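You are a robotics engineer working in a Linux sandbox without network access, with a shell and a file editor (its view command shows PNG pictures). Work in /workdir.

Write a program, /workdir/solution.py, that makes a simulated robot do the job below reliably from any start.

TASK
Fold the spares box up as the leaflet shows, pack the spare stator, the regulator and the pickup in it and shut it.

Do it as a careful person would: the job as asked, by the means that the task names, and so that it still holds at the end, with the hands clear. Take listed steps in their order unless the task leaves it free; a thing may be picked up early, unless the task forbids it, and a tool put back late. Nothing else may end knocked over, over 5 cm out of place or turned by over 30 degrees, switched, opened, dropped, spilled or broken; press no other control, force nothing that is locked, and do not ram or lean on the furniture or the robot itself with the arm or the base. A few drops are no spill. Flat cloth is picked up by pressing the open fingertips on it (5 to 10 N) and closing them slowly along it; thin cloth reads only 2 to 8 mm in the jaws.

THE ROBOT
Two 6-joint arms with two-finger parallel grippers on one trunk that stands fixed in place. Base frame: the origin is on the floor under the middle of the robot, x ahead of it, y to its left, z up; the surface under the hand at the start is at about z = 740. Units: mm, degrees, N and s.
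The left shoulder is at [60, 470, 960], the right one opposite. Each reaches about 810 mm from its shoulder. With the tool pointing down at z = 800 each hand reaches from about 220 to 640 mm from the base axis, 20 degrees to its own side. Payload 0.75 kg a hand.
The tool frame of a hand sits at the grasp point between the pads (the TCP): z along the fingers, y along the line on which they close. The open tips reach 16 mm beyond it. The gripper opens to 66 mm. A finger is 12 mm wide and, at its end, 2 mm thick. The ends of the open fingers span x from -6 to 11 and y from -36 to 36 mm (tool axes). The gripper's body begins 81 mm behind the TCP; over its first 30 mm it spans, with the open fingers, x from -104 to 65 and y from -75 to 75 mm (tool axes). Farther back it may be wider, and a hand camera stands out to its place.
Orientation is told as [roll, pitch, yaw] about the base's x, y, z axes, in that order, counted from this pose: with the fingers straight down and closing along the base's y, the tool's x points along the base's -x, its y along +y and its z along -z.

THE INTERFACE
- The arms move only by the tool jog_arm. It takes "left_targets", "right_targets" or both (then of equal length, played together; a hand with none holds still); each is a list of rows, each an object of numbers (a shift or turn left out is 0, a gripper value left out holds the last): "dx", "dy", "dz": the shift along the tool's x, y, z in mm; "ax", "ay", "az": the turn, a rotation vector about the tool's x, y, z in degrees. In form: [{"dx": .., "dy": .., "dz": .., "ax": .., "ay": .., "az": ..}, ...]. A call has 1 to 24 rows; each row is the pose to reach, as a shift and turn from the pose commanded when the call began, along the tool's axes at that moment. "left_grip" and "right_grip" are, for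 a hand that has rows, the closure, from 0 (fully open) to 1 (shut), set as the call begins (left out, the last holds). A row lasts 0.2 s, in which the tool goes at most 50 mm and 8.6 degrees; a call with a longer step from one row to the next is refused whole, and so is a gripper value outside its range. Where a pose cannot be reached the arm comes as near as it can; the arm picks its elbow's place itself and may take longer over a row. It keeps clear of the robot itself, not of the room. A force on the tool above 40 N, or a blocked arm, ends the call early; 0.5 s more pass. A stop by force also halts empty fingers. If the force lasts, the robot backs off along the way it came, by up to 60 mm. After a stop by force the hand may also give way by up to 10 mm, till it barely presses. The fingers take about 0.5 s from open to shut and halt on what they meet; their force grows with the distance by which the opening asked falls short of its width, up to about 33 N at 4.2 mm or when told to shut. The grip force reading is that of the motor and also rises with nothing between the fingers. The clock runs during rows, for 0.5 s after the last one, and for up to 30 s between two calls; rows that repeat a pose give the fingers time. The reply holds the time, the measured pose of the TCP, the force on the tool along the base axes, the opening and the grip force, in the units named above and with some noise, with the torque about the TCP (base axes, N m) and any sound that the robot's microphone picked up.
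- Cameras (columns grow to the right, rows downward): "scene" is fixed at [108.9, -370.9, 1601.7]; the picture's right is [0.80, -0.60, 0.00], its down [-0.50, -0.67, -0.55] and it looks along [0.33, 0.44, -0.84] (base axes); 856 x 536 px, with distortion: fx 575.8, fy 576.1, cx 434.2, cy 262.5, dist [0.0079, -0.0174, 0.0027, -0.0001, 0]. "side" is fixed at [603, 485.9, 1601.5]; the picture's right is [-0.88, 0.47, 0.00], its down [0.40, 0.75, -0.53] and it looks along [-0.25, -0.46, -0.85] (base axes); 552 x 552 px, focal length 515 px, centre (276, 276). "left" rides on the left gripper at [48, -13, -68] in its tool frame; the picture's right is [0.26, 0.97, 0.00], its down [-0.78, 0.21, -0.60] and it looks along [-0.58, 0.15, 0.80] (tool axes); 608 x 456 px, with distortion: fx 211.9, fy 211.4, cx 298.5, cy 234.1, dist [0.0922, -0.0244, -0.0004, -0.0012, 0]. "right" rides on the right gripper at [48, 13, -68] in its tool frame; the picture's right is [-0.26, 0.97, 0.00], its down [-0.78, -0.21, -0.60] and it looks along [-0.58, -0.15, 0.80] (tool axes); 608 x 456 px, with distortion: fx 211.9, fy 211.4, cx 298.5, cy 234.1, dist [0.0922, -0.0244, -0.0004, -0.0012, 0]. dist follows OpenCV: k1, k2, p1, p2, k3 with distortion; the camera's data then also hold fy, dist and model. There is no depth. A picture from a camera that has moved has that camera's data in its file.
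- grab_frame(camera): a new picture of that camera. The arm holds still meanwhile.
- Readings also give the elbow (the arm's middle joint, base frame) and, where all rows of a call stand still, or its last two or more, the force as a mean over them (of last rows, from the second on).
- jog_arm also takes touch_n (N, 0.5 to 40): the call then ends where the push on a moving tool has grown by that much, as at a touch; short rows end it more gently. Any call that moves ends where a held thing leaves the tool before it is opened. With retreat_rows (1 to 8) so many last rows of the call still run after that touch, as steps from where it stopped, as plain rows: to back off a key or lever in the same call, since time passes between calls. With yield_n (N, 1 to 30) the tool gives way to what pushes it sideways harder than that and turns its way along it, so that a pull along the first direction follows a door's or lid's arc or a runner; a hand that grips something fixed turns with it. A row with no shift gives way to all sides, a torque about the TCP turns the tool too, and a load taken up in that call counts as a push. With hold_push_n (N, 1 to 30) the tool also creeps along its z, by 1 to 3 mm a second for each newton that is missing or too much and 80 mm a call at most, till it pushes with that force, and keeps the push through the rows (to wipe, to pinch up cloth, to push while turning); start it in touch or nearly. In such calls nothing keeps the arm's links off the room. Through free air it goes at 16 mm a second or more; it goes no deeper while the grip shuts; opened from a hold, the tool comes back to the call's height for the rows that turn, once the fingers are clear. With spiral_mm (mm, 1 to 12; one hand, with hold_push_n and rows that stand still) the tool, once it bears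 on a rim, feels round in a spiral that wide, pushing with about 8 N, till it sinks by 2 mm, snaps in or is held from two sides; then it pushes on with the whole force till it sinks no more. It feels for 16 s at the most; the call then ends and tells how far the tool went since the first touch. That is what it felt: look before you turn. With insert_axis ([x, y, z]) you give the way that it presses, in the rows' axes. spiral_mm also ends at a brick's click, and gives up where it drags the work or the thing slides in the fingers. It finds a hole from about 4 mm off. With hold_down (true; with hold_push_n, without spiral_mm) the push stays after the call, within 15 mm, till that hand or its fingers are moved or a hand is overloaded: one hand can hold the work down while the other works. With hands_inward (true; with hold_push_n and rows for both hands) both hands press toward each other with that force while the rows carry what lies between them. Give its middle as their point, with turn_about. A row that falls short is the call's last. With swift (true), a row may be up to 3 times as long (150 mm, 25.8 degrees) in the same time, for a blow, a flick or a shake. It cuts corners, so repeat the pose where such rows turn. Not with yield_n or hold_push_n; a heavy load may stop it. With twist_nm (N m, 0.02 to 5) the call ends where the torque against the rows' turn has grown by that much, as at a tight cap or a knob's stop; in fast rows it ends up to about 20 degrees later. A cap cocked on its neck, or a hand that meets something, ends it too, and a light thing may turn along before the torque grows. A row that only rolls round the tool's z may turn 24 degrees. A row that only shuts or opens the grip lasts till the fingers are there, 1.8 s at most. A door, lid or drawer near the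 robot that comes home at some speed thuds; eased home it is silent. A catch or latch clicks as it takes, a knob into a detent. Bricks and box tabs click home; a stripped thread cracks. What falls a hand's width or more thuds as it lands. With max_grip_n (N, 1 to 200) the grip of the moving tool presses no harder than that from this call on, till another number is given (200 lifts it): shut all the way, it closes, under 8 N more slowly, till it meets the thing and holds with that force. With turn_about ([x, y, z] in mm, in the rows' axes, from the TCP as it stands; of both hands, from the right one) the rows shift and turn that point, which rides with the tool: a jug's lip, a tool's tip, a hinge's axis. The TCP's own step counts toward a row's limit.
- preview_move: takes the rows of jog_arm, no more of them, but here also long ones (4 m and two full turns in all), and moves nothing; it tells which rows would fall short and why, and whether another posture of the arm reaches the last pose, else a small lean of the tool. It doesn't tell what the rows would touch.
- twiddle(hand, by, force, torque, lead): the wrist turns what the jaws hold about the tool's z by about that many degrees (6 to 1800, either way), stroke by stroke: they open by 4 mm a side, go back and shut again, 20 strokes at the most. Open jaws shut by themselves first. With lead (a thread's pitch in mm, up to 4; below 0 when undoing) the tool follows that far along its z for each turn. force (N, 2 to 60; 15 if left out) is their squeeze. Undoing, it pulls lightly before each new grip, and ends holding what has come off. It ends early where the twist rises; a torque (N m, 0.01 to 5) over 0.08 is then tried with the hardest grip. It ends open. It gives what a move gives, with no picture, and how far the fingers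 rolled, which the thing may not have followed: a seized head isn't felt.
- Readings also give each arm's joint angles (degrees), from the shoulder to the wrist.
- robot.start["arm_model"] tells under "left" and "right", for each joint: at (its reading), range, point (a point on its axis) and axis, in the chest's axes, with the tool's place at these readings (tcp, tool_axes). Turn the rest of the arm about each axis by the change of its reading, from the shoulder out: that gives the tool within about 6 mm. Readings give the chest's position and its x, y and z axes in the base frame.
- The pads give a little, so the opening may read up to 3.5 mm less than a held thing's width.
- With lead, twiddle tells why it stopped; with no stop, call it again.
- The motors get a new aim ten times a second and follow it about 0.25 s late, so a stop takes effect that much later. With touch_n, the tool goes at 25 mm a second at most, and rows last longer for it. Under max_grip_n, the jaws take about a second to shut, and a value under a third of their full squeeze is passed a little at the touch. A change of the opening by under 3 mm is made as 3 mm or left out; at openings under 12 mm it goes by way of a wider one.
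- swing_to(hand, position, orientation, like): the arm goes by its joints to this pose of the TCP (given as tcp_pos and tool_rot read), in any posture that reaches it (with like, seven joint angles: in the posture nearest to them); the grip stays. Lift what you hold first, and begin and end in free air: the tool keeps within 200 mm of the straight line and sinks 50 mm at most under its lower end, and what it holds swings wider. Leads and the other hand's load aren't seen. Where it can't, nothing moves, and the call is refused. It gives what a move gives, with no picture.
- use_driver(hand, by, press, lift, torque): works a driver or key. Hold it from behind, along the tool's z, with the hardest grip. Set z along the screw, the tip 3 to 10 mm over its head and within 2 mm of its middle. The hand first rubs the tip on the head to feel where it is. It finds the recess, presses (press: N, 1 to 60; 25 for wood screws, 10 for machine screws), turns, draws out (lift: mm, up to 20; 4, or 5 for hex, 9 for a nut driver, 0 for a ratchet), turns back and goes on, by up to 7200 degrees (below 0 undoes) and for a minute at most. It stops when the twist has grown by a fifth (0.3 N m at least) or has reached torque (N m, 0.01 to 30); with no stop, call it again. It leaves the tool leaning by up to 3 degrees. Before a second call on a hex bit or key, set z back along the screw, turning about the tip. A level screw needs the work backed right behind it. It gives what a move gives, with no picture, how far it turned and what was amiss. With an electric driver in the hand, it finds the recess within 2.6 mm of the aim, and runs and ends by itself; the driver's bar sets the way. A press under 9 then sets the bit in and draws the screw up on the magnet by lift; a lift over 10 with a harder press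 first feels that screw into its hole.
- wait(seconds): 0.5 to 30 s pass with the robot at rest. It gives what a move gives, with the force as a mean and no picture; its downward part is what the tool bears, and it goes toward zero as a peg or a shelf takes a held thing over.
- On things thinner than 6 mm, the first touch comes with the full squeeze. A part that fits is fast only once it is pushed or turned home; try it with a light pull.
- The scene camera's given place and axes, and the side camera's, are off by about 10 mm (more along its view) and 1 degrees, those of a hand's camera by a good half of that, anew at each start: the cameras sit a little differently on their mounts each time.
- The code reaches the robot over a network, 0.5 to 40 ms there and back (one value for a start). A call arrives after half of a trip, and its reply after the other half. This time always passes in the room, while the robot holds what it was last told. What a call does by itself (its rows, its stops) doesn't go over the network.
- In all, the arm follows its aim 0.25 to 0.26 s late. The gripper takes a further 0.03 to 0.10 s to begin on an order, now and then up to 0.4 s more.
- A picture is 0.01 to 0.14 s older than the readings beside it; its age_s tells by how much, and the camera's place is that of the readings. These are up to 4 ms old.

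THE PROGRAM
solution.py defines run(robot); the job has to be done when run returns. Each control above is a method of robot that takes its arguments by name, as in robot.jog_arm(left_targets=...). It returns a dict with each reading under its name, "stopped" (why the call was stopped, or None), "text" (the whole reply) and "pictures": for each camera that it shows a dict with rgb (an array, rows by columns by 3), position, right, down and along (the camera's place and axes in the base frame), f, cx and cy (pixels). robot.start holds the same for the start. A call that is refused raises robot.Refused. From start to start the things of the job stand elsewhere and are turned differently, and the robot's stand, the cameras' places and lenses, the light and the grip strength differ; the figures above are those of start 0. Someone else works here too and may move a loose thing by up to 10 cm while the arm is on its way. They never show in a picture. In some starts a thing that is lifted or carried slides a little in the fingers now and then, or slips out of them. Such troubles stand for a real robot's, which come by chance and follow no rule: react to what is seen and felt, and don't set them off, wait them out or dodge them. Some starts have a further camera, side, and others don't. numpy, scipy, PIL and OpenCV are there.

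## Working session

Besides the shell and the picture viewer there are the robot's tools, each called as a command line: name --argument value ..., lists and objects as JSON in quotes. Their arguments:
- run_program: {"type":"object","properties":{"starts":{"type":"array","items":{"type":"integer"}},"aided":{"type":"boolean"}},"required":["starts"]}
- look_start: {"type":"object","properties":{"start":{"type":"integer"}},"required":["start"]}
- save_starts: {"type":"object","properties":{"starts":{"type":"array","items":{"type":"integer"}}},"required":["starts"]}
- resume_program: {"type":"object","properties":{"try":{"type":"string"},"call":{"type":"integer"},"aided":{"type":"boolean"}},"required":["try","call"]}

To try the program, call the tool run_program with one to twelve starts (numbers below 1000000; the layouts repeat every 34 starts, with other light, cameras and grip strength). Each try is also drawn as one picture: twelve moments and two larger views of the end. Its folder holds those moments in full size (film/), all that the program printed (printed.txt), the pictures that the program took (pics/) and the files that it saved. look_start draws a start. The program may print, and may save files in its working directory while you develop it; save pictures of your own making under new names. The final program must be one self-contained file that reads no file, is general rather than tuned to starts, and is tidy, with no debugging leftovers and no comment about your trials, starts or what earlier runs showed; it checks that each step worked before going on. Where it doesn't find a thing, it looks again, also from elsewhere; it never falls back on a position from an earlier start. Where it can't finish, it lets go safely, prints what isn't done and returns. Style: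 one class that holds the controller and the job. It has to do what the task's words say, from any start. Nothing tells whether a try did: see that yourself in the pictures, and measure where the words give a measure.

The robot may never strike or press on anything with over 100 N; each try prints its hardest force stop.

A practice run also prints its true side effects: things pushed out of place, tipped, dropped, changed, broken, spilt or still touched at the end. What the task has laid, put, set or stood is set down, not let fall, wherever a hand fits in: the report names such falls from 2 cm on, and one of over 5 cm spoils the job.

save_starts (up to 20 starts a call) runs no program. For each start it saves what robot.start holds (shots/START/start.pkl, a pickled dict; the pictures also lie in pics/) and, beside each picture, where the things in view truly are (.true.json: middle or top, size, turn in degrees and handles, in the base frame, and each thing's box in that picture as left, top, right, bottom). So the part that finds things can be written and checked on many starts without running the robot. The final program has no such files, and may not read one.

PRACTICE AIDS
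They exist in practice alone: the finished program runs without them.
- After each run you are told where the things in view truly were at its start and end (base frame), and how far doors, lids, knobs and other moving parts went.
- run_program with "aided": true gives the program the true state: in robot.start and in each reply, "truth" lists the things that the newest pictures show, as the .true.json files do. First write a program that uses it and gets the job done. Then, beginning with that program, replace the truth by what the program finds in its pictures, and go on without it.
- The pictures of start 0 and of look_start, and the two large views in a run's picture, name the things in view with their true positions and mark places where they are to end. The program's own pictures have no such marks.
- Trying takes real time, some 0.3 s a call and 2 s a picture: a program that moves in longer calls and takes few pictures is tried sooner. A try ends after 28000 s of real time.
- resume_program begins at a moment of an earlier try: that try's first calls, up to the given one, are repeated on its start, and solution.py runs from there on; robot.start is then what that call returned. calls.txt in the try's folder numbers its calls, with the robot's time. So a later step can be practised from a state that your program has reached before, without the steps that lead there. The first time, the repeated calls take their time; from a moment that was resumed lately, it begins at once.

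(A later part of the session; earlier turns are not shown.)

View /workdir/runs/003_start0/film.png

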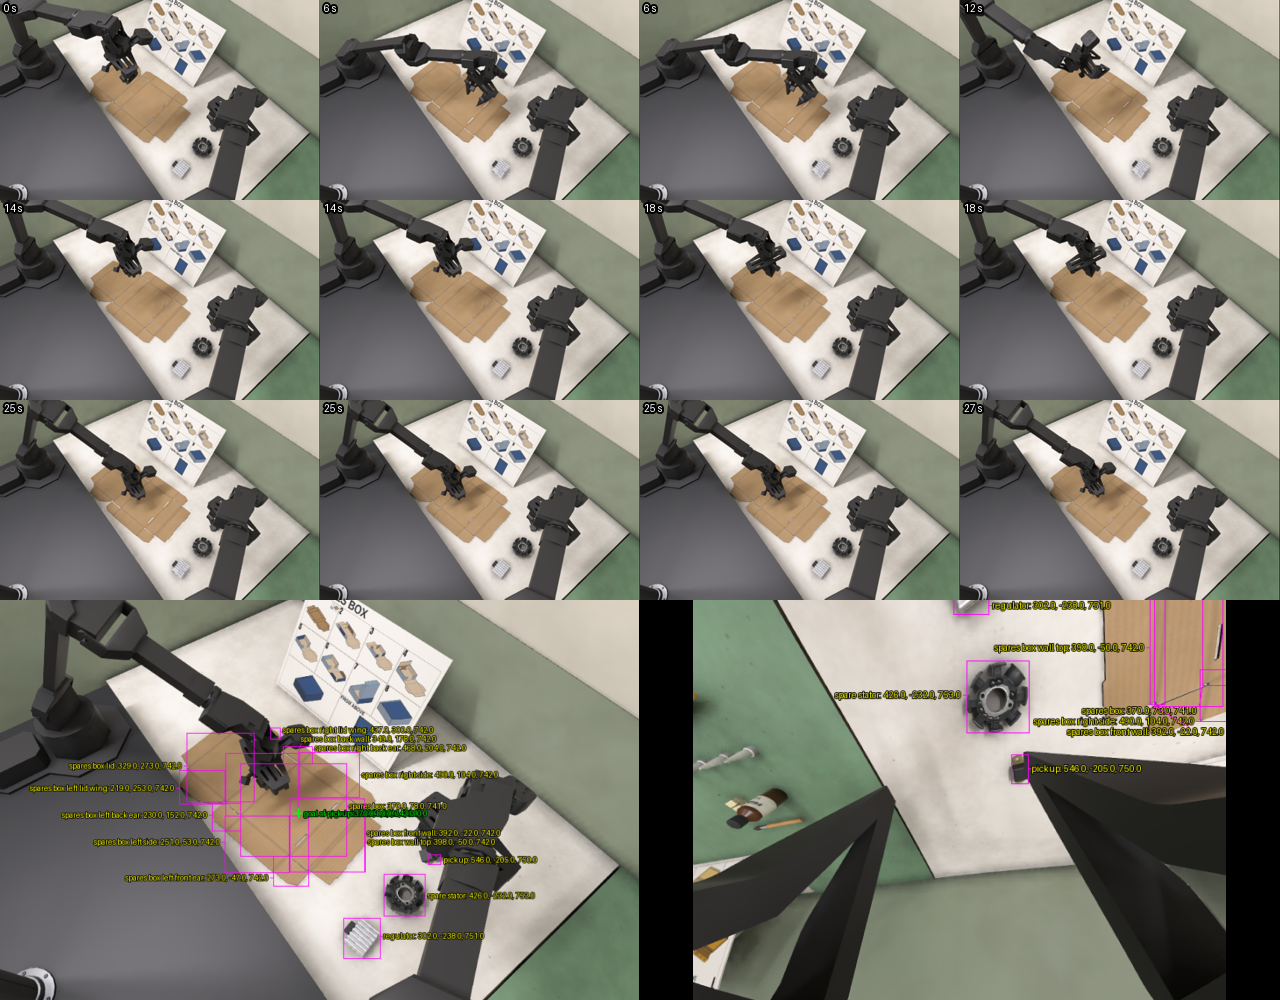

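```bash
cd /workdir && cat > mont.py <<'E'
import sys,cv2,numpy as np,glob,os
def mont(files,out,cols=3,w=600,crop=None):
    ims=[]
    for f in files:
        im=cv2.imread(f)
        if crop: im=im[crop[1]:crop[3],crop[0]:crop[2]]
        im=cv2.resize(im,(w,int(im.shape[0]*w/im.shape[1])),interpolation=cv2.INTER_CUBIC if w>im.shape[1] else cv2.INTER_AREA)
        cv2.putText(im,os.path.basename(f)[:-4],(5,22),0,.7,(0,0,255),2); ims.append(im)
    rows=[]
    for j in range(0,len(ims),cols):
        r=ims[j:j+cols]; H=max(i.shape[0] for i in r)
        r=[np.vstack([i,np.zeros((H-i.shape[0],w,3),np.uint8)]) for i in r]
        while len(r)<cols: r.append(np.zeros((H,w,3),np.uint8))
        rows.append(np.hstack(r))
    cv2.imwrite(out,np.vstack(rows))
if __name__=='__main__':
    a=sys.argv[1:]; cols=3;w=600;crop=None
    while a[0].startswith('-'):
        if a[0]=='-c': cols=int(a[1])
        if a[0]=='-w': w=int(a[1])
        if a[0]=='-k': crop=[int(x) for x in a[1].split(',')]
        a=a[2:]
    mont(a,'m.png',cols,w,crop)
E
cd runs/003_start0/pics && python3 /workdir/mont.py 005_left.png 008_left.png 010_left.png 013_left.png 015_left.png 024_left.png && mv m.png /workdir/m.png; cd /workdir; python3 - <<'E'
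import cv2,numpy as np
a=[cv2.imread('runs/003_start0/pics/'+f) for f in ('016_scene.png','019_scene.png','017_side.png','026_side.png')]
b=[cv2.resize(a[0][20:290,230:530],None,fx=2.5,fy=2.5,interpolation=cv2.INTER_CUBIC),cv2.resize(a[1][20:290,230:530],None,fx=2.5,fy=2.5,interpolation=cv2.INTER_CUBIC),cv2.resize(a[2][100:370,150:450],None,fx=2.5,fy=2.5,interpolation=cv2.INTER_CUBIC),cv2.resize(a[3][130:400,150:450],None,fx=2.5,fy=2.5,interpolation=cv2.INTER_CUBIC)]
m=np.vstack([np.hstack(b[:2]),np.hstack(b[2:])])
cv2.imwrite('m2.png',(255*(m/255.)**.6).astype(np.uint8))
E
```

```text
(no output)
```

View /workdir/m.png

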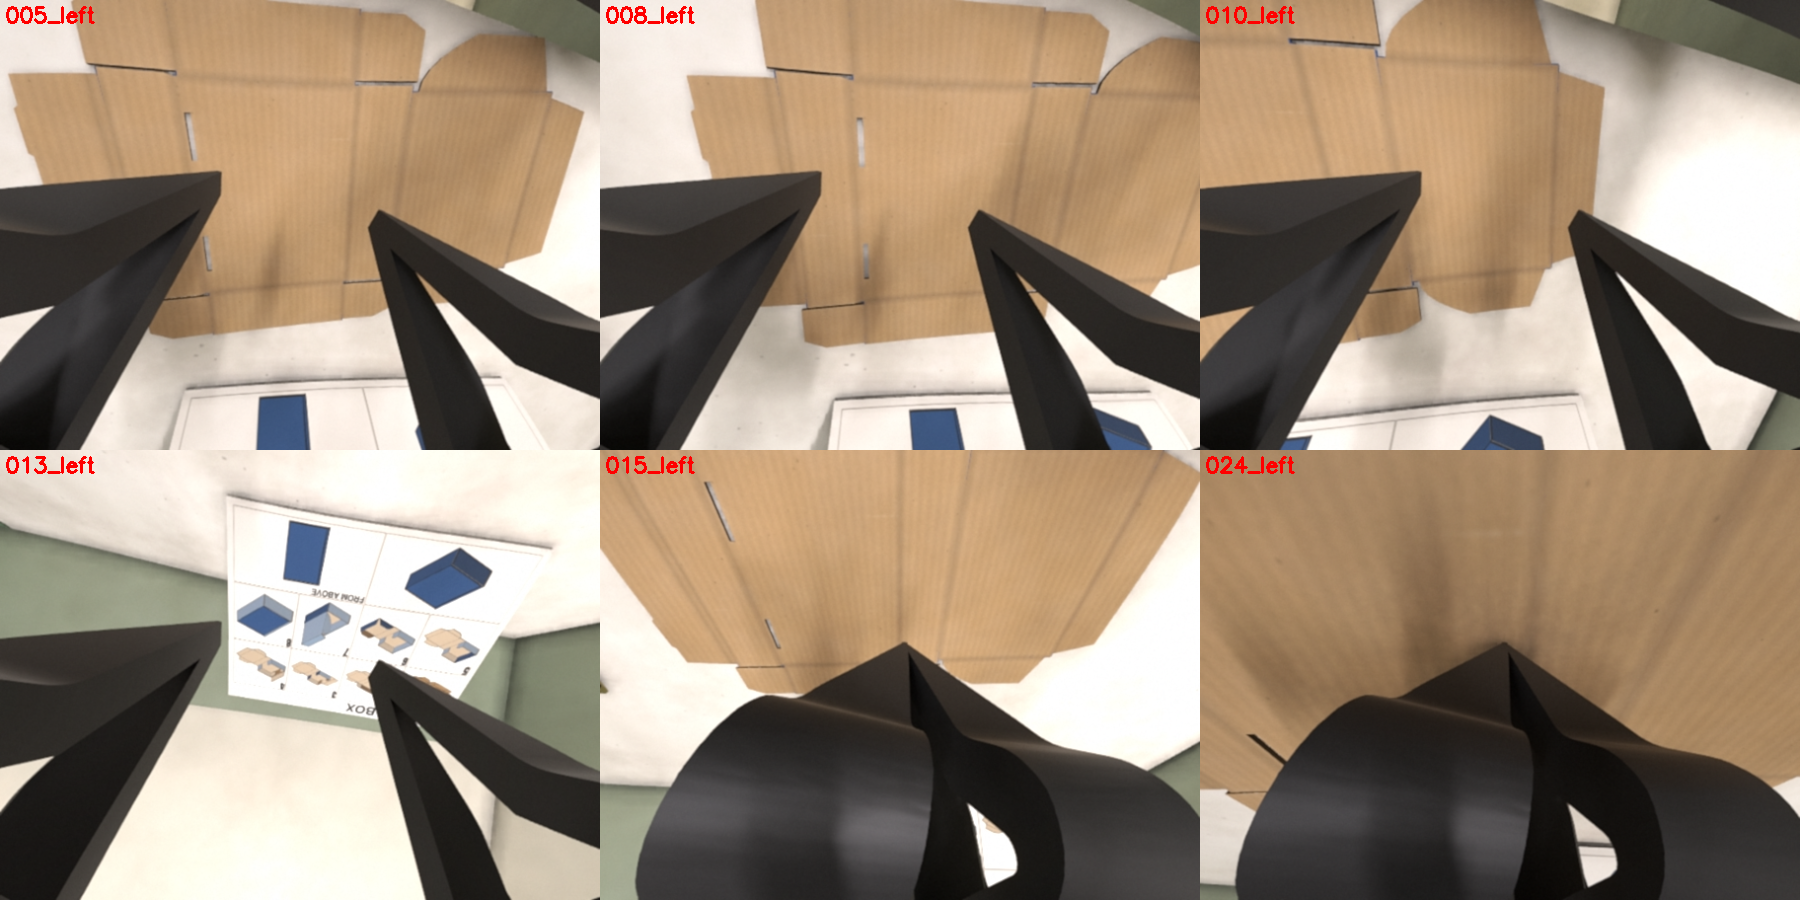

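View /workdir/m2.png

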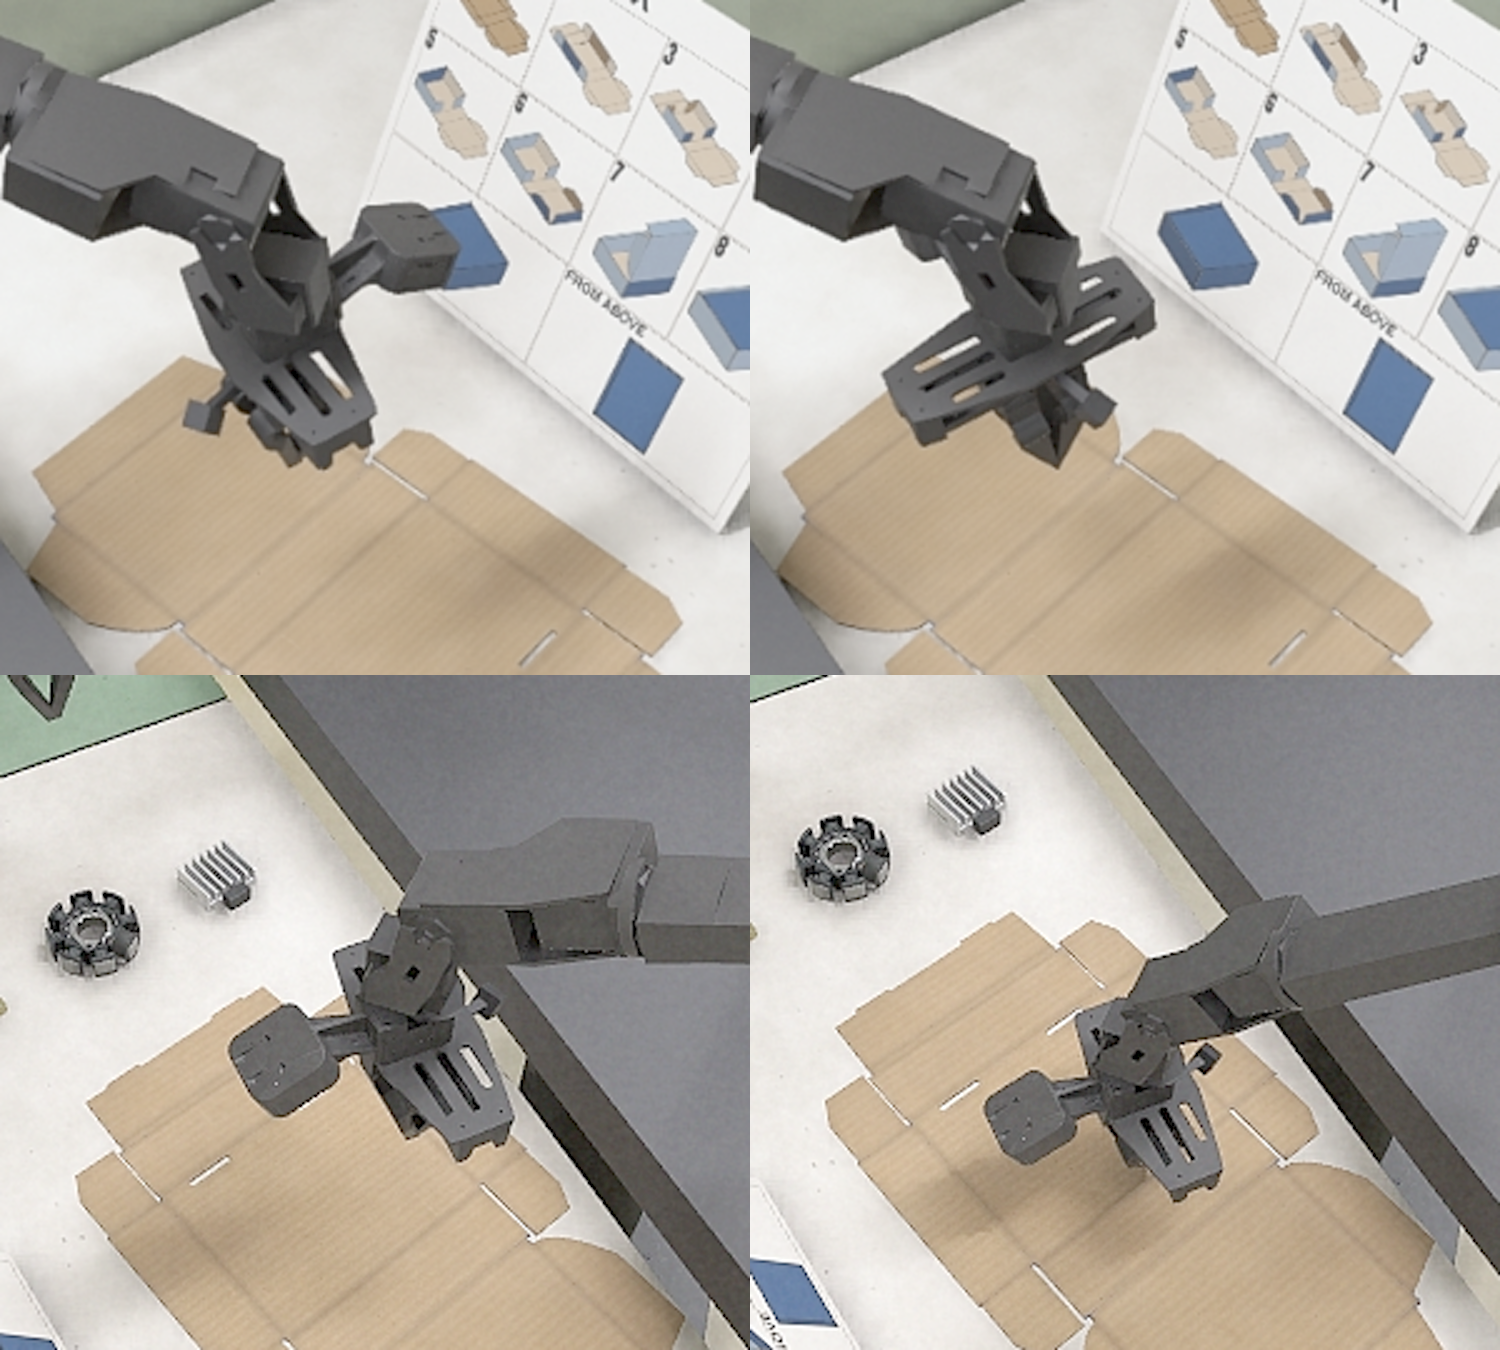

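```bash
cd /workdir && cat > util.py <<'E'
import pickle,json,numpy as np,cv2,glob
from scipy.spatial.transform import Rotation as Rot
np.set_printoptions(precision=2,suppress=True,linewidth=200)
def load_start(i):
    s=pickle.load(open(f'/workdir/shots/{i}/start.pkl','rb'))
    T={}
    for f in glob.glob(f'/workdir/shots/{i}/pics/*.true.json'):
        for t in json.load(open(f))['things']: T[t['name']]=t
    return s,T
def load_pic(f):
    p=json.load(open(f[:-4]+'.json')); p['rgb']=cv2.imread(f)[:,:,::-1].copy()
    for k in ('position','right','down','along'): p[k]=np.array(p[k])
    return p
def proj(p,X):
    R=np.array([p['right'],p['down'],p['along']]); c=(X-p['position'])@R.T
    x,y=c[...,0]/c[...,2],c[...,1]/c[...,2]
    k1,k2,p1,p2,k3=p.get('dist',np.zeros(5)); r=x*x+y*y; g=1+k1*r+k2*r*r+k3*r**3
    return np.stack([p['f']*(x*g+2*p1*x*y+p2*(r+2*x*x))+p['cx'],p.get('fy',p['f'])*(y*g+p1*(r+2*y*y)+2*p2*x*y)+p['cy']],-1)
def box_pose(T):
    b=T['spares box']; c=np.array(b['centre']); a=np.radians(b['yaw'])
    if 'spares box lid' in T and 'spares box front wall' in T:
        d=np.array(T['spares box lid']['centre'])-T['spares box front wall']['centre']; a=np.arctan2(d[1],d[0])-np.pi/2
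    return c,a
E
cat > t2.py <<'E'
from util import *
S=2.5
u,v=np.meshgrid(np.arange(-170,170,1/S),np.arange(330,-205,-1/S))
ims=[]
for i in range(34):
    s,T=load_start(i); c,a=box_pose(T)
    for cam in ('scene','side'):
        p=s['pictures'][cam]
        X=np.stack([c[0]+u*np.cos(a)-v*np.sin(a),c[1]+u*np.sin(a)+v*np.cos(a),743+0*u],-1)
        m=proj(p,X).astype(np.float32)
        im=cv2.remap(p['rgb'],m[...,0],m[...,1],cv2.INTER_CUBIC).astype(np.float32)
        g=(im[...,0]-im[...,2])/(im.sum(-1)+30)
        ims.append((np.sum(g>.12)/S/S,i,cam,im,g))
ims.sort(key=lambda t:-t[0])
print([(int(t[0]),t[1],t[2]) for t in ims])
good=[t for t in ims if 110000<t[0]<122000][:16]
ref=good[0]
acc=[]
for t in good:
    W=np.eye(3,dtype=np.float32)
    for b in (15,5,1.5):
        cc,W=cv2.findTransformECC(cv2.GaussianBlur(ref[4].clip(.04,.16),(0,0),b),cv2.GaussianBlur(t[4].clip(.04,.16),(0,0),b),W,cv2.MOTION_HOMOGRAPHY,(3,40,1e-5))
    im=cv2.warpPerspective(t[3],W,u.shape[::-1],flags=cv2.INTER_CUBIC|cv2.WARP_INVERSE_MAP)
    print(t[:3],cc); acc.append(im/np.median(im[600:900,300:550].reshape(-1,3),0)*[170,135,95])
m=np.median(acc,0).clip(0,255).astype(np.uint8)
cv2.imwrite('blank.png',m[:,:,::-1])
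E
python3 t2.py
```

```text
[(132735, 28, 'scene'), (130543, 26, 'side'), (129160, 32, 'scene'), (128893, 2, 'scene'), (128873, 26, 'scene'), (128463, 28, 'side'), (128292, 25, 'scene'), (126904, 19, 'side'), (126624, 31, 'scene'), (126507, 24, 'scene'), (125927, 3, 'side'), (125315, 9, 'side'), (125097, 17, 'side'), (124251, 29, 'scene'), (124148, 21, 'scene'), (123798, 16, 'scene'), (123669, 5, 'side'), (122772, 0, 'side'), (121911, 17, 'scene'), (121847, 13, 'side'), (120890, 6, 'scene'), (120608, 1, 'side'), (119703, 21, 'side'), (119442, 8, 'side'), (119273, 19, 'scene'), (119133, 22, 'scene'), (118936, 6, 'side'), (118642, 7, 'scene'), (118307, 33, 'scene'), (118129, 20, 'scene'), (117840, 25, 'side'), (117141, 3, 'scene'), (116618, 8, 'scene'), (116435, 22, 'side'), (116233, 1, 'scene'), (114812, 30, 'scene'), (114616, 0, 'scene'), (114500, 11, 'scene'), (114200, 30, 'side'), (113753, 14, 'side'), (111994, 23, 'scene'), (111525, 9, 'scene'), (110909, 31, 'side'), (110644, 23, 'side'), (109422, 33, 'side'), (109278, 32, 'side'), (108454, 24, 'side'), (107028, 27, 'scene'), (104447, 15, 'side'), (103407, 15, 'scene'), (100925, 20, 'side'), (99778, 16, 'side'), (99768, 27, 'side'), (97084, 11, 'side'), (95781, 10, 'scene'), (95751, 10, 'side'), (94272, 4, 'scene'), (91357, 5, 'scene'), (86153, 14, 'scene'), (81202, 7, 'side'), (80181, 2, 'side'), (76855, 4, 'side'), (76362, 29, 'side'), (66418, 18, 'side'), (34996, 12, 'side'), (29347, 18, 'scene'), (14202, 13, 'scene'), (2102, 12, 'scene')]
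(np.float64(121911.04), 17, 'scene') 1.0000005478182967
(np.float64(121847.51999999999), 13, 'side') 0.9844743140404696
(np.float64(120890.88), 6, 'scene') 0.9898525206824749
(np.float64(120608.8), 1, 'side') 0.9892374731860576
(np.float64(119703.68000000001), 21, 'side') 0.9353935029726842
(np.float64(119442.72), 8, 'side') 0.9546315792846334
(np.float64(119273.28), 19, 'scene') 0.9475531919449727
(np.float64(119133.28), 22, 'scene') 0.8293643452830898
(np.float64(118936.63999999998), 6, 'side') 0.905687024492823
(np.float64(118642.4), 7, 'scene') 0.9819897353714611
(np.float64(118307.36000000002), 33, 'scene') 0.9133629126842079
(np.float64(118129.28), 20, 'scene') 0.922326965789972
(np.float64(117840.48000000001), 25, 'side') 0.9912236209453259
(np.float64(117141.92), 3, 'scene') 0.8162483339761115
(np.float64(116618.56000000001), 8, 'scene') 0.910168222555837
(np.float64(116435.2), 22, 'side') 0.8769594754339949
```

View /workdir/blank.png

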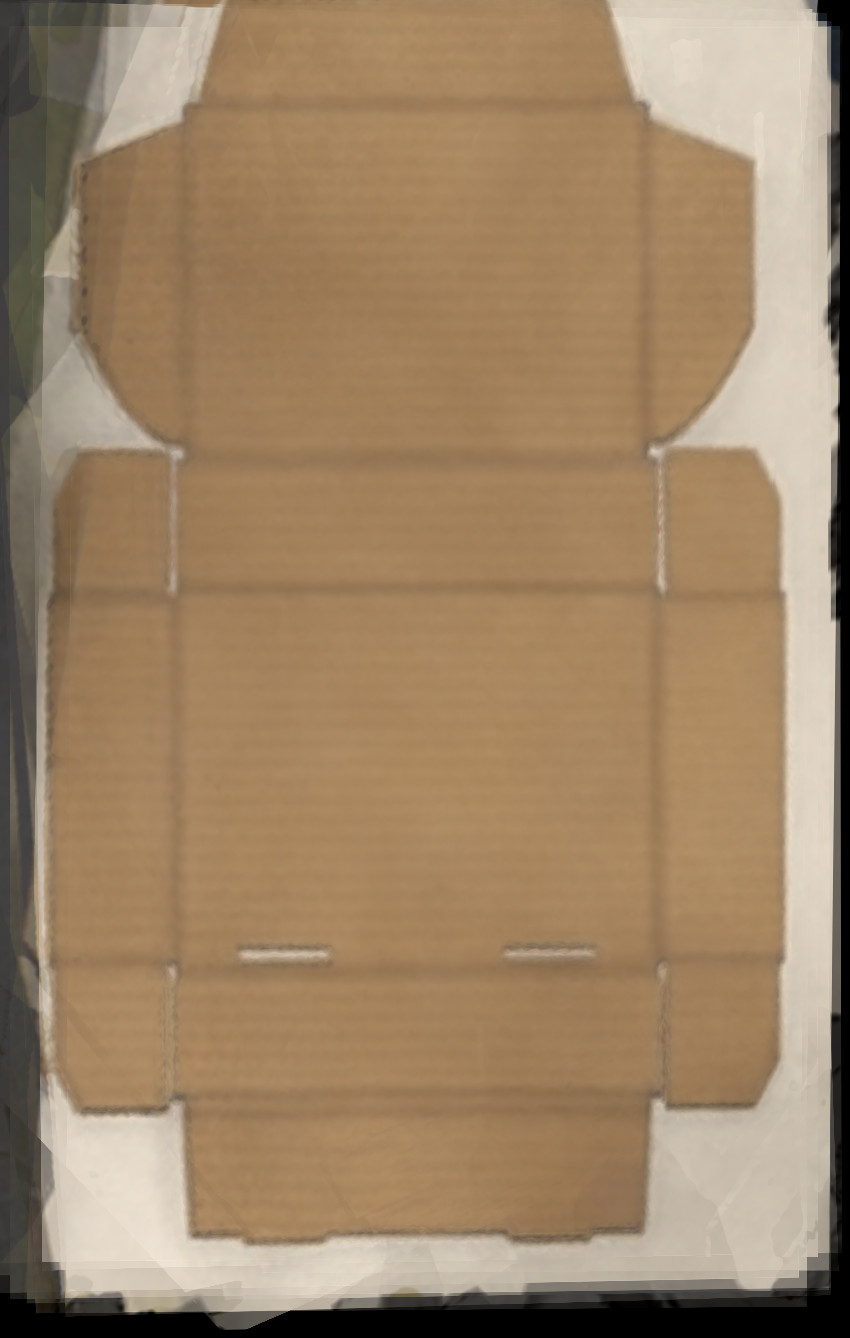

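```bash
cd /workdir && cat > t3.py <<'E'
from util import *
from scipy.optimize import least_squares
from scipy.ndimage import map_coordinates
half=[(0,-183.3),(36,-183.3),(37,-186),(68,-186),(69,-183.3),(91,-183.3),(93,-134.4),(93,-127.5),(96,-127.5),(96,-76.6),(96.5,-73.2),(99.5,-73.2),(99.5,-132),(136,-132),(145.5,-113),(145.5,-73.2),(147.7,-73.2),(147.7,73.2),(145.5,73.2),(145.5,113),(136,132),(99.5,132),(99.5,73.2),(96,76.8),(96,127.7),(92,127.7),(92,134),(103,138),(114,148),(125,163),(135,181),(135,249),(92,265),(92,271),(87,271),(76,313),(0,313)]
half=np.array(half,float)
segs=[]
for k,(a,b) in enumerate(zip(half[:-1],half[1:])):
    L=np.linalg.norm(b-a)
    if L<9 or k in (8,11,21,23): continue
    t=(b-a)/L; n=np.array([t[1],-t[0]])
    for s in np.linspace(3,L-3,max(2,int(L/4))):
        for m in (1,-1): segs.append(np.r_[(a+t*s)*[m,1],n*[m,1],k])
segs=np.array(segs)
def fit(p,c,a,verbose=True,hand=True):
    im=p['rgb'].astype(np.float32); lum=im.mean(-1)
    Rb=Rot.from_euler('z',a).as_matrix()
    N=np.c_[segs[:,2:4],0*segs[:,0]]@Rb.T
    P=np.c_[segs[:,:2],0*segs[:,0]]@Rb.T+[c[0],c[1],743]
    P[np.sum(N*(p['position']-P),1)>0,2]=740
    R0=np.array([p['right'],p['down'],p['along']])
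    def cam(x):
        R=R0@Rot.from_rotvec(x[3:],degrees=True).as_matrix().T
        return dict(p,position=p['position']+x[:3],right=R[0],down=R[1],along=R[2])
    x=np.zeros(6)
    g=(im[...,0]-im[...,2])/(im.sum(-1)+30)
    for rad in (25,25,14,8,4,3,3):
        q=cam(x); uv=proj(q,P); T=np.cross(N,[0,0,1]); t=proj(q,P+T)-uv; t/=np.linalg.norm(t,axis=1)[:,None]
        n=np.c_[t[:,1],-t[:,0]]; n*=np.sign(np.sum(n*(proj(q,P+N)-uv),1))[:,None]
        s=np.arange(-rad-3,rad+3.01,.5); pts=uv[:,None]+n[:,None]*s[None,:,None]
        G=map_coordinates(g,[pts[...,1],pts[...,0]],order=1,cval=np.nan); Lm=map_coordinates(lum,[pts[...,1],pts[...,0]],order=1,cval=0)
        d=np.nan_to_num(G[:,:-12]+G[:,2:-10]+G[:,4:-8]-G[:,8:-4]-G[:,10:-2]-G[:,12:])/3*(Lm[:,12:]>110)*(Lm[:,:-12]>60)
        d=d*(1-.3*np.abs(s[6:-6])/rad)
        k=d.argmax(1); ok=(d.max(1)>.05)&(((P-q['position'])@q['along'])>30)
        w=np.clip(d-0.7*d.max(1)[:,None],0,None)*(np.abs(np.arange(d.shape[1])[None]-k[:,None])<5); off=(w*s[6:-6]).sum(1)/(w.sum(1)+1e-9)
        tgt=uv+n*off[:,None]
        f=lambda x:np.r_[np.sum((proj(cam(x),P[ok])-tgt[ok])*n[ok],1),x*.01]
        x=least_squares(f,x,loss='cauchy',f_scale=max(.7,rad/6)).x
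    r=f(x)[:-6]; scale=np.sum((proj(cam(x),P+N)-proj(cam(x),P))*n,1)
    return x,cam(x),ok,r,scale
if __name__=='__main__':
    s,T=load_start(0); c,a=box_pose(T)
    res={}
    for f in sorted(glob.glob('runs/003_start0/pics/*left.png')):
        p=load_pic(f)
        try: x,q,ok,r,sc=fit(p,c,a)
        except Exception as e: print(f,e); continue
        M=np.array([[0.26,0.97,0],[-.78,.21,-.6],[-.58,.15,.8]]); Rt=np.array([p['right'],p['down'],p['along']]).T@M
        arm=-Rt@[48,-13,-68]; dt=x[:3]+np.cross(np.radians(x[3:]),arm)
        print(f[-12:],p['position'],x,'tcp err',dt,'rot in tool',Rt.T@x[3:],ok.sum(),np.median(np.abs(r)).round(2))
        if ok.sum()>100:
            for k,rr in zip(segs[ok,4],-r/sc[ok]): res.setdefault(int(k),[]).append(rr)
    for i in range(12):
        s,T=load_start(i); c,a=box_pose(T)
        for h in ('left','scene','side'):
            p=s['pictures'][h]; x,q,ok,r,sc=fit(p,c,a)
            print(i,h,x,ok.sum(),np.median(np.abs(r)).round(2))
            if ok.sum()>200 and np.median(np.abs(r))<.5:
                for k,rr in zip(segs[ok,4],-r/sc[ok]): res.setdefault(int(k),[]).append(rr)
    for k in sorted(res): print(k,half[k],half[k+1],len(res[k]),np.median(res[k]).round(2))
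E
python3 t3.py
```

```text
000_left.png [ 235.    50.9 1111.1] [-2.31 -1.12 -7.52  1.75 -3.05 -2.02] tcp err [ 1.82 -0.71 -4.56] rot in tool [-1.8  -3.11  1.94] 312 0.1
002_left.png [282.4  64.1 994.2] [-0.8  -1.69 -6.5   2.09 -2.69 -3.06] tcp err [ 3.04 -1.81 -3.78] rot in tool [-2.09 -2.69  3.09] 172 0.07
005_left.png [353.3  66.4 962.7] [-3.86 -1.47 -9.99  1.85 -2.14 -2.87] tcp err [-0.14  0.42 -9.01] rot in tool [-2.89 -2.18  1.81] 239 0.19
008_left.png [361.5  10.6 945.8] [ -5.32  -3.18 -10.46   1.86  -2.3   -1.92] tcp err [-1.61 -1.02 -9.45] rot in tool [-2.52 -2.31  0.95] 182 0.15
010_left.png [331.5 259.1 952.3] [-2.86  0.12 -8.72  2.09 -1.49 -3.84] tcp err [ 0.13  2.2  -7.9 ] rot in tool [-3.58 -1.5   2.55] 139 0.23
013_left.png [311.3 115.7 971.7] [ -2.81  -6.07   0.68 -79.8   43.13  25.82] tcp err [-14.4   20.91 -80.22] rot in tool [ 32.04  44.04 -77.34] 10 0.0
015_left.png [294.2 132.5 982.5] [ 1.83 -3.71 -7.77  2.5  -2.22 -3.16] tcp err [ 5.15 -3.4  -5.37] rot in tool [-2.51 -2.22  3.17] 160 0.12
024_left.png [298.7 128.3 827.5] [ 1.5   0.77 -5.74  1.69 -1.11 -4.76] tcp err [ 3.8  -1.26 -4.45] rot in tool [-1.66 -1.06  4.79] 13 0.02
0 left [-2.31 -1.12 -7.52  1.75 -3.05 -2.02] 312 0.1
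0 scene [ 2.86  9.47  3.11 -1.49  0.49 -0.59] 299 0.07
0 side [ 3.34  8.89  3.14 -0.27  0.69  0.11] 363 0.14
1 left [-22.69 -13.87   3.31  -0.23  -4.39   0.23] 268 0.07
1 scene [-7.04 -5.72  3.5   0.23 -1.59 -0.4 ] 289 0.08
1 side [ 1.46 -6.38 10.11 -0.39 -0.35  0.01] 291 0.07
2 left [ 5.89 14.06  1.33 -0.14  0.91 -0.34] 295 0.07
2 scene [  1.79 -13.76  17.61  -0.96  -0.06  -0.94] 317 0.11
2 side [-17.82   7.5    7.16  -0.4   -0.71   0.  ] 288 0.11
3 left [-9.98 -3.72  2.93 -0.95  0.38  2.82] 220 0.07
3 scene [-8.2  -1.28  3.04  0.55  1.33  0.35] 279 0.11
3 side [ 5.38 -7.14  6.57 -0.24  0.09 -0.3 ] 281 0.07
4 left [-5.98 -4.9  -8.85  2.15 -3.6   0.1 ] 271 0.12
4 scene [-4.83  0.93  5.27  0.86  0.11 -0.71] 251 0.09
4 side [-19.92   1.55   8.09  -0.19  -0.79  -0.02] 309 0.11
5 left [ -5.34 -11.01  -1.99  -1.54  -2.88   2.1 ] 232 0.1
5 scene [-1.16 -4.81 15.83 -1.14 -0.32  0.44] 178 0.07
5 side [ 9.65  0.49  6.12  0.55  1.13 -0.53] 293 0.12
6 left [ 0.99 -0.08  5.85  3.01 -0.54 -0.77] 259 0.14
6 scene [ -0.38 -12.57  -4.69  -0.23   0.43  -0.06] 305 0.11
6 side [-6.66 10.65 -2.62 -0.55 -0.22 -0.52] 285 0.08
7 left [ 12.75   0.22 -15.81   4.44  -2.92  -1.31] 242 0.11
7 scene [ 6.12  1.46 17.13  0.02 -0.33  0.15] 321 0.08
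7 side [-8.26  6.94  3.57 -0.54 -0.86 -0.78] 198 0.13
8 left [ 0.5   3.25  4.82  1.81 -1.48 -1.95] 189 0.08
8 scene [ 8.16  2.86 12.52  0.5  -1.02  0.28] 304 0.09
8 side [ 0.76  1.65  2.66 -0.28 -0.54 -1.16] 290 0.09
9 left [-8.38 -6.66  4.23 -2.12 -1.04  6.4 ] 299 0.07
9 scene [-8.95 -5.9  21.94 -0.66 -0.19 -0.01] 312 0.07
9 side [-1.5   4.68  3.84 -0.67 -0.37  0.31] 341 0.08
10 left [ 4.79  1.91 -7.09 -2.51  0.29  3.11] 314 0.1
10 scene [-3.82 -9.65 13.88  0.34  0.09 -0.82] 322 0.08
10 side [-26.37 -14.09  28.51  -0.94   0.03  -0.29] 259 0.06
11 left [ 0.83  5.65 -3.45  4.2  -2.4  -2.39] 176 0.08
11 scene [13.77  5.22 -8.7   0.37 -0.01  0.66] 220 0.1
11 side [-11.51  -1.98  -1.14   0.34   0.46  -0.24] 215 0.13
0 [   0.  -183.3] [  36.  -183.3] 527 -0.13
2 [  37. -186.] [  68. -186.] 400 -0.0
4 [  69.  -183.3] [  91.  -183.3] 278 -0.16
5 [  91.  -183.3] [  93.  -134.4] 698 0.11
12 [  99.5 -132. ] [ 136. -132.] 568 0.27
13 [ 136. -132.] [ 145.5 -113. ] 289 0.09
14 [ 145.5 -113. ] [145.5 -73.2] 509 0.13
16 [147.7 -73.2] [147.7  73.2] 2077 -0.07
18 [145.5  73.2] [145.5 113. ] 498 0.07
19 [145.5 113. ] [136. 132.] 287 -0.09
20 [136. 132.] [ 99.5 132. ] 510 -0.18
26 [ 92. 134.] [103. 138.] 109 -1.48
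27 [103. 138.] [114. 148.] 186 -0.14
28 [114. 148.] [125. 163.] 222 0.08
29 [125. 163.] [135. 181.] 271 -0.15
30 [135. 181.] [135. 249.] 751 -0.03
31 [135. 249.] [ 92. 265.] 562 -0.52
34 [ 87. 271.] [ 76. 313.] 576 -0.11
35 [ 76. 313.] [  0. 313.] 1032 0.32
```

```bash
cd /workdir && cat > t4.py <<'E'
from util import *
rows=[]
for h in ('left','right'):
  ims=[]
  for i in (0,1,2,3,5,7):
    s,T=load_start(i); p=s['pictures'][h]
    R=Rot.from_euler('xyz',s[h+'_tool_rot'],degrees=True).as_matrix()@np.diag([-1.,1,-1])
    print(i,h,R.T@(p['position']-s[h+'_tcp_pos']),R.T@p['right'],R.T@p['along'],p['f'],p['cx'],p['cy'],p['dist'],p['rgb'].shape)
    im=(255*(p['rgb'][:,:,::-1]/255.)**.6).astype(np.uint8)
    im=cv2.resize(im,None,fx=2,fy=2,interpolation=cv2.INTER_CUBIC)
    for x in (-6,6):
        for y in (-33,33,-35,35):
            uv=proj(p,R@[x,y,16]+s[h+'_tcp_pos'])*2+.5
            cv2.circle(im,tuple(int(round(t)) for t in uv),2,(0,0,255) if x>0 else (0,255,0),-1)
    ims.append(im[260:560,320:920])
  rows+= [np.hstack(ims[:3]),np.hstack(ims[3:])]
cv2.imwrite('m.png',np.vstack(rows))
E
python3 t4.py
```

```text
0 left [ 47.76 -13.07 -67.47] [ 0.26  0.97 -0.  ] [-0.58  0.15  0.8 ] 211.9 298.5 234.1 [ 0.09 -0.02 -0.   -0.    0.  ] (456, 608, 3)
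1 left [ 47.56 -12.13 -67.59] [ 0.26  0.97 -0.  ] [-0.58  0.15  0.8 ] 211.9 298.5 234.1 [ 0.09 -0.02 -0.   -0.    0.  ] (456, 608, 3)
2 left [ 47.65 -12.93 -67.81] [0.26 0.97 0.  ] [-0.58  0.15  0.8 ] 211.9 298.5 234.1 [ 0.09 -0.02 -0.   -0.    0.  ] (456, 608, 3)
3 left [ 47.02 -12.38 -67.9 ] [0.26 0.97 0.  ] [-0.58  0.15  0.8 ] 211.9 298.5 234.1 [ 0.09 -0.02 -0.   -0.    0.  ] (456, 608, 3)
5 left [ 47.43 -12.63 -67.59] [0.26 0.97 0.  ] [-0.58  0.15  0.8 ] 211.9 298.5 234.1 [ 0.09 -0.02 -0.   -0.    0.  ] (456, 608, 3)
7 left [ 46.71 -12.59 -67.3 ] [0.26 0.97 0.  ] [-0.58  0.15  0.8 ] 211.9 298.5 234.1 [ 0.09 -0.02 -0.   -0.    0.  ] (456, 608, 3)
0 right [ 47.26  12.24 -68.62] [-0.25  0.97 -0.  ] [-0.58 -0.15  0.8 ] 211.9 298.5 234.1 [ 0.09 -0.02 -0.   -0.    0.  ] (456, 608, 3)
1 right [ 47.77  13.2  -68.37] [-0.26  0.97 -0.  ] [-0.58 -0.15  0.8 ] 211.9 298.5 234.1 [ 0.09 -0.02 -0.   -0.    0.  ] (456, 608, 3)
2 right [ 47.77  12.25 -68.43] [-0.26  0.97  0.  ] [-0.58 -0.15  0.8 ] 211.9 298.5 234.1 [ 0.09 -0.02 -0.   -0.    0.  ] (456, 608, 3)
3 right [ 46.79  12.75 -68.49] [-0.26  0.97 -0.  ] [-0.58 -0.15  0.8 ] 211.9 298.5 234.1 [ 0.09 -0.02 -0.   -0.    0.  ] (456, 608, 3)
5 right [ 47.25  13.06 -68.41] [-0.26  0.97 -0.  ] [-0.58 -0.15  0.8 ] 211.9 298.5 234.1 [ 0.09 -0.02 -0.   -0.    0.  ] (456, 608, 3)
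7 right [ 47.12  12.88 -68.66] [-0.26  0.97  0.  ] [-0.58 -0.15  0.8 ] 211.9 298.5 234.1 [ 0.09 -0.02 -0.   -0.    0.  ] (456, 608, 3)
```

View /workdir/m.png

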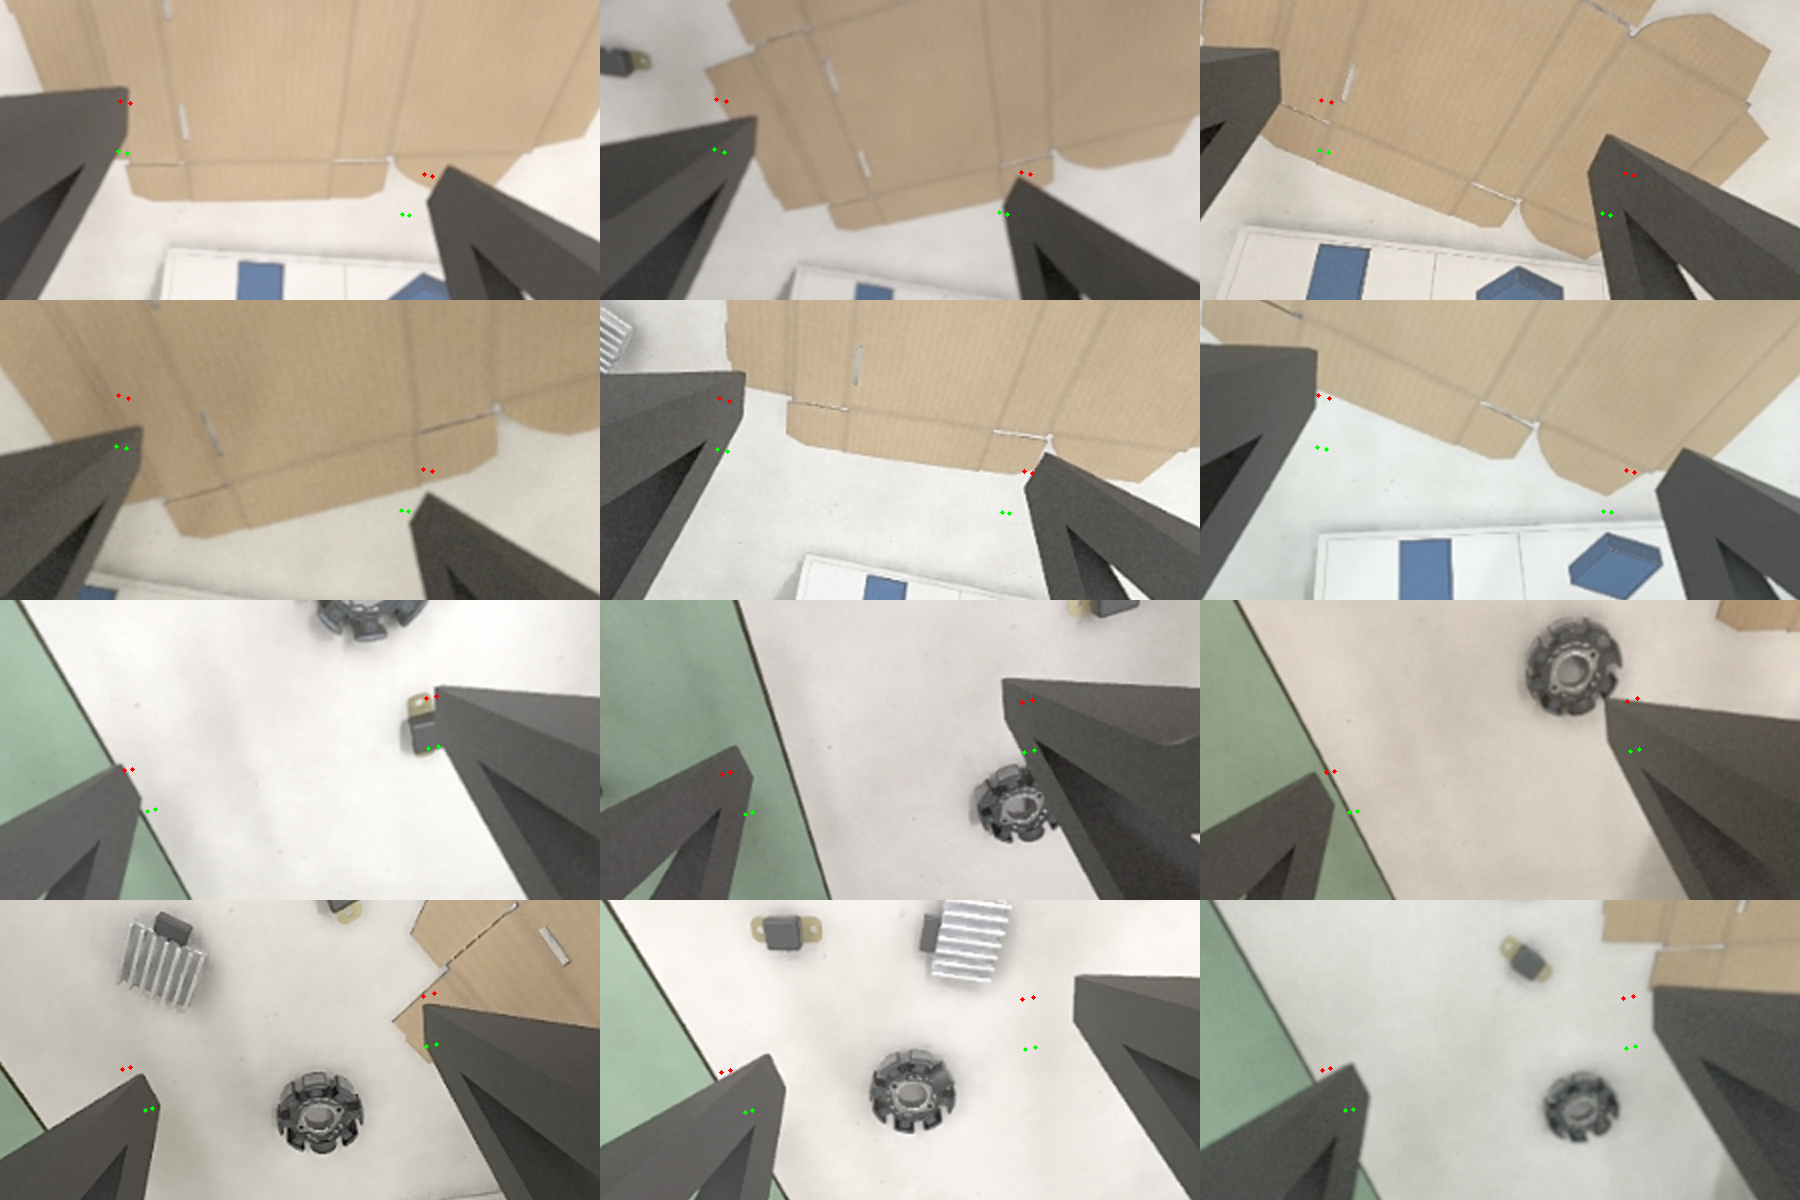

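```bash
mkdir -p /workdir/dev && cd /workdir && cat > dev/exp_cal.py <<'E'
import numpy as np, time, os, pickle
from scipy.spatial.transform import Rotation as Rot
R0=np.diag([-1.,1,-1])
def RPY(r,p,y): return Rot.from_euler('xyz',[r,p,y],degrees=True).as_matrix()@R0
def tool(yaw,tilt=0,az=0):
    a=np.radians(az)
    return Rot.from_rotvec(np.radians(tilt)*np.array([np.sin(a),-np.cos(a),0])).as_matrix()@RPY(0,0,yaw)
def run(robot):
    s=robot.start; last=[s]; log=[]
    def go(h,p,R,step=40,hold=1,**kw):
        r=last[0]; p0,Rc=np.array(r[h+'_tcp_pos']),RPY(*r[h+'_tool_rot']); p=np.array(p,float)
        d=Rc.T@(p-p0); w=Rot.from_matrix(Rc.T@R).as_rotvec(degrees=True)
        n=int(max(1,np.ceil(np.linalg.norm(d)/step),np.ceil(np.linalg.norm(w)/8)))
        rows=[dict(zip(('dx','dy','dz','ax','ay','az'),map(float,np.r_[d,w]*min(1,(i+1)/n)))) for i in range(min(24,n+hold))]
        r=dict(s,**robot.jog_arm(**{h+'_targets':rows},**kw)) if 0 else robot.jog_arm(**{h+'_targets':rows},**kw)
        last[0]={**last[0],**r}
        print('GO',h,p,'->',r[h+'_tcp_pos'],r[h+'_tool_rot'],r[h+'_contact_force'],r['stopped'],r['time_s'],[k for k in r if 'short' in k])
        return r
    def pic(h):
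        r=robot.wait(seconds=0.5); last[0]={**last[0],**r}
        p=robot.grab_frame(camera=h)['pictures'][h]
        log.append((h,{k:v for k,v in r.items() if k not in('pictures','truth')},p))
    c=np.array([t for t in s['truth'] if t['name']=='spares box'][0]['centre'])
    for h,sg in (('left',1),('right',-1)):
        o='right' if h=='left' else 'left'
        go(o,[350,-sg*330,1000],tool(0))
        for (x,y,z,yaw,tilt,az) in ((330,60,900,0,0,0),(330,60,900,60,0,0),(330,60,880,-60,0,0),(300,30,840,0,20,-90),(330,0,840,90,30,-90),(330,0,840,-90,30,-90),(400,100,830,-90,25,0),(400,120,830,90,25,-90),(420,140,850,90,0,0),(330,150,830,90,20,180),(330,180,860,-90,35,-90),(350,50,830,0,40,-90),(350,100,830,0,25,90),(300,100,950,0,0,0)):
            go(h,[x,c[1]*.5+sg*y,z],tool(sg*yaw,tilt,sg*az)); pic(h)
    pickle.dump((s,log),open('cal.pkl','wb'))
E
cp dev/exp_cal.py solution.py
```

```text
(no output)
```

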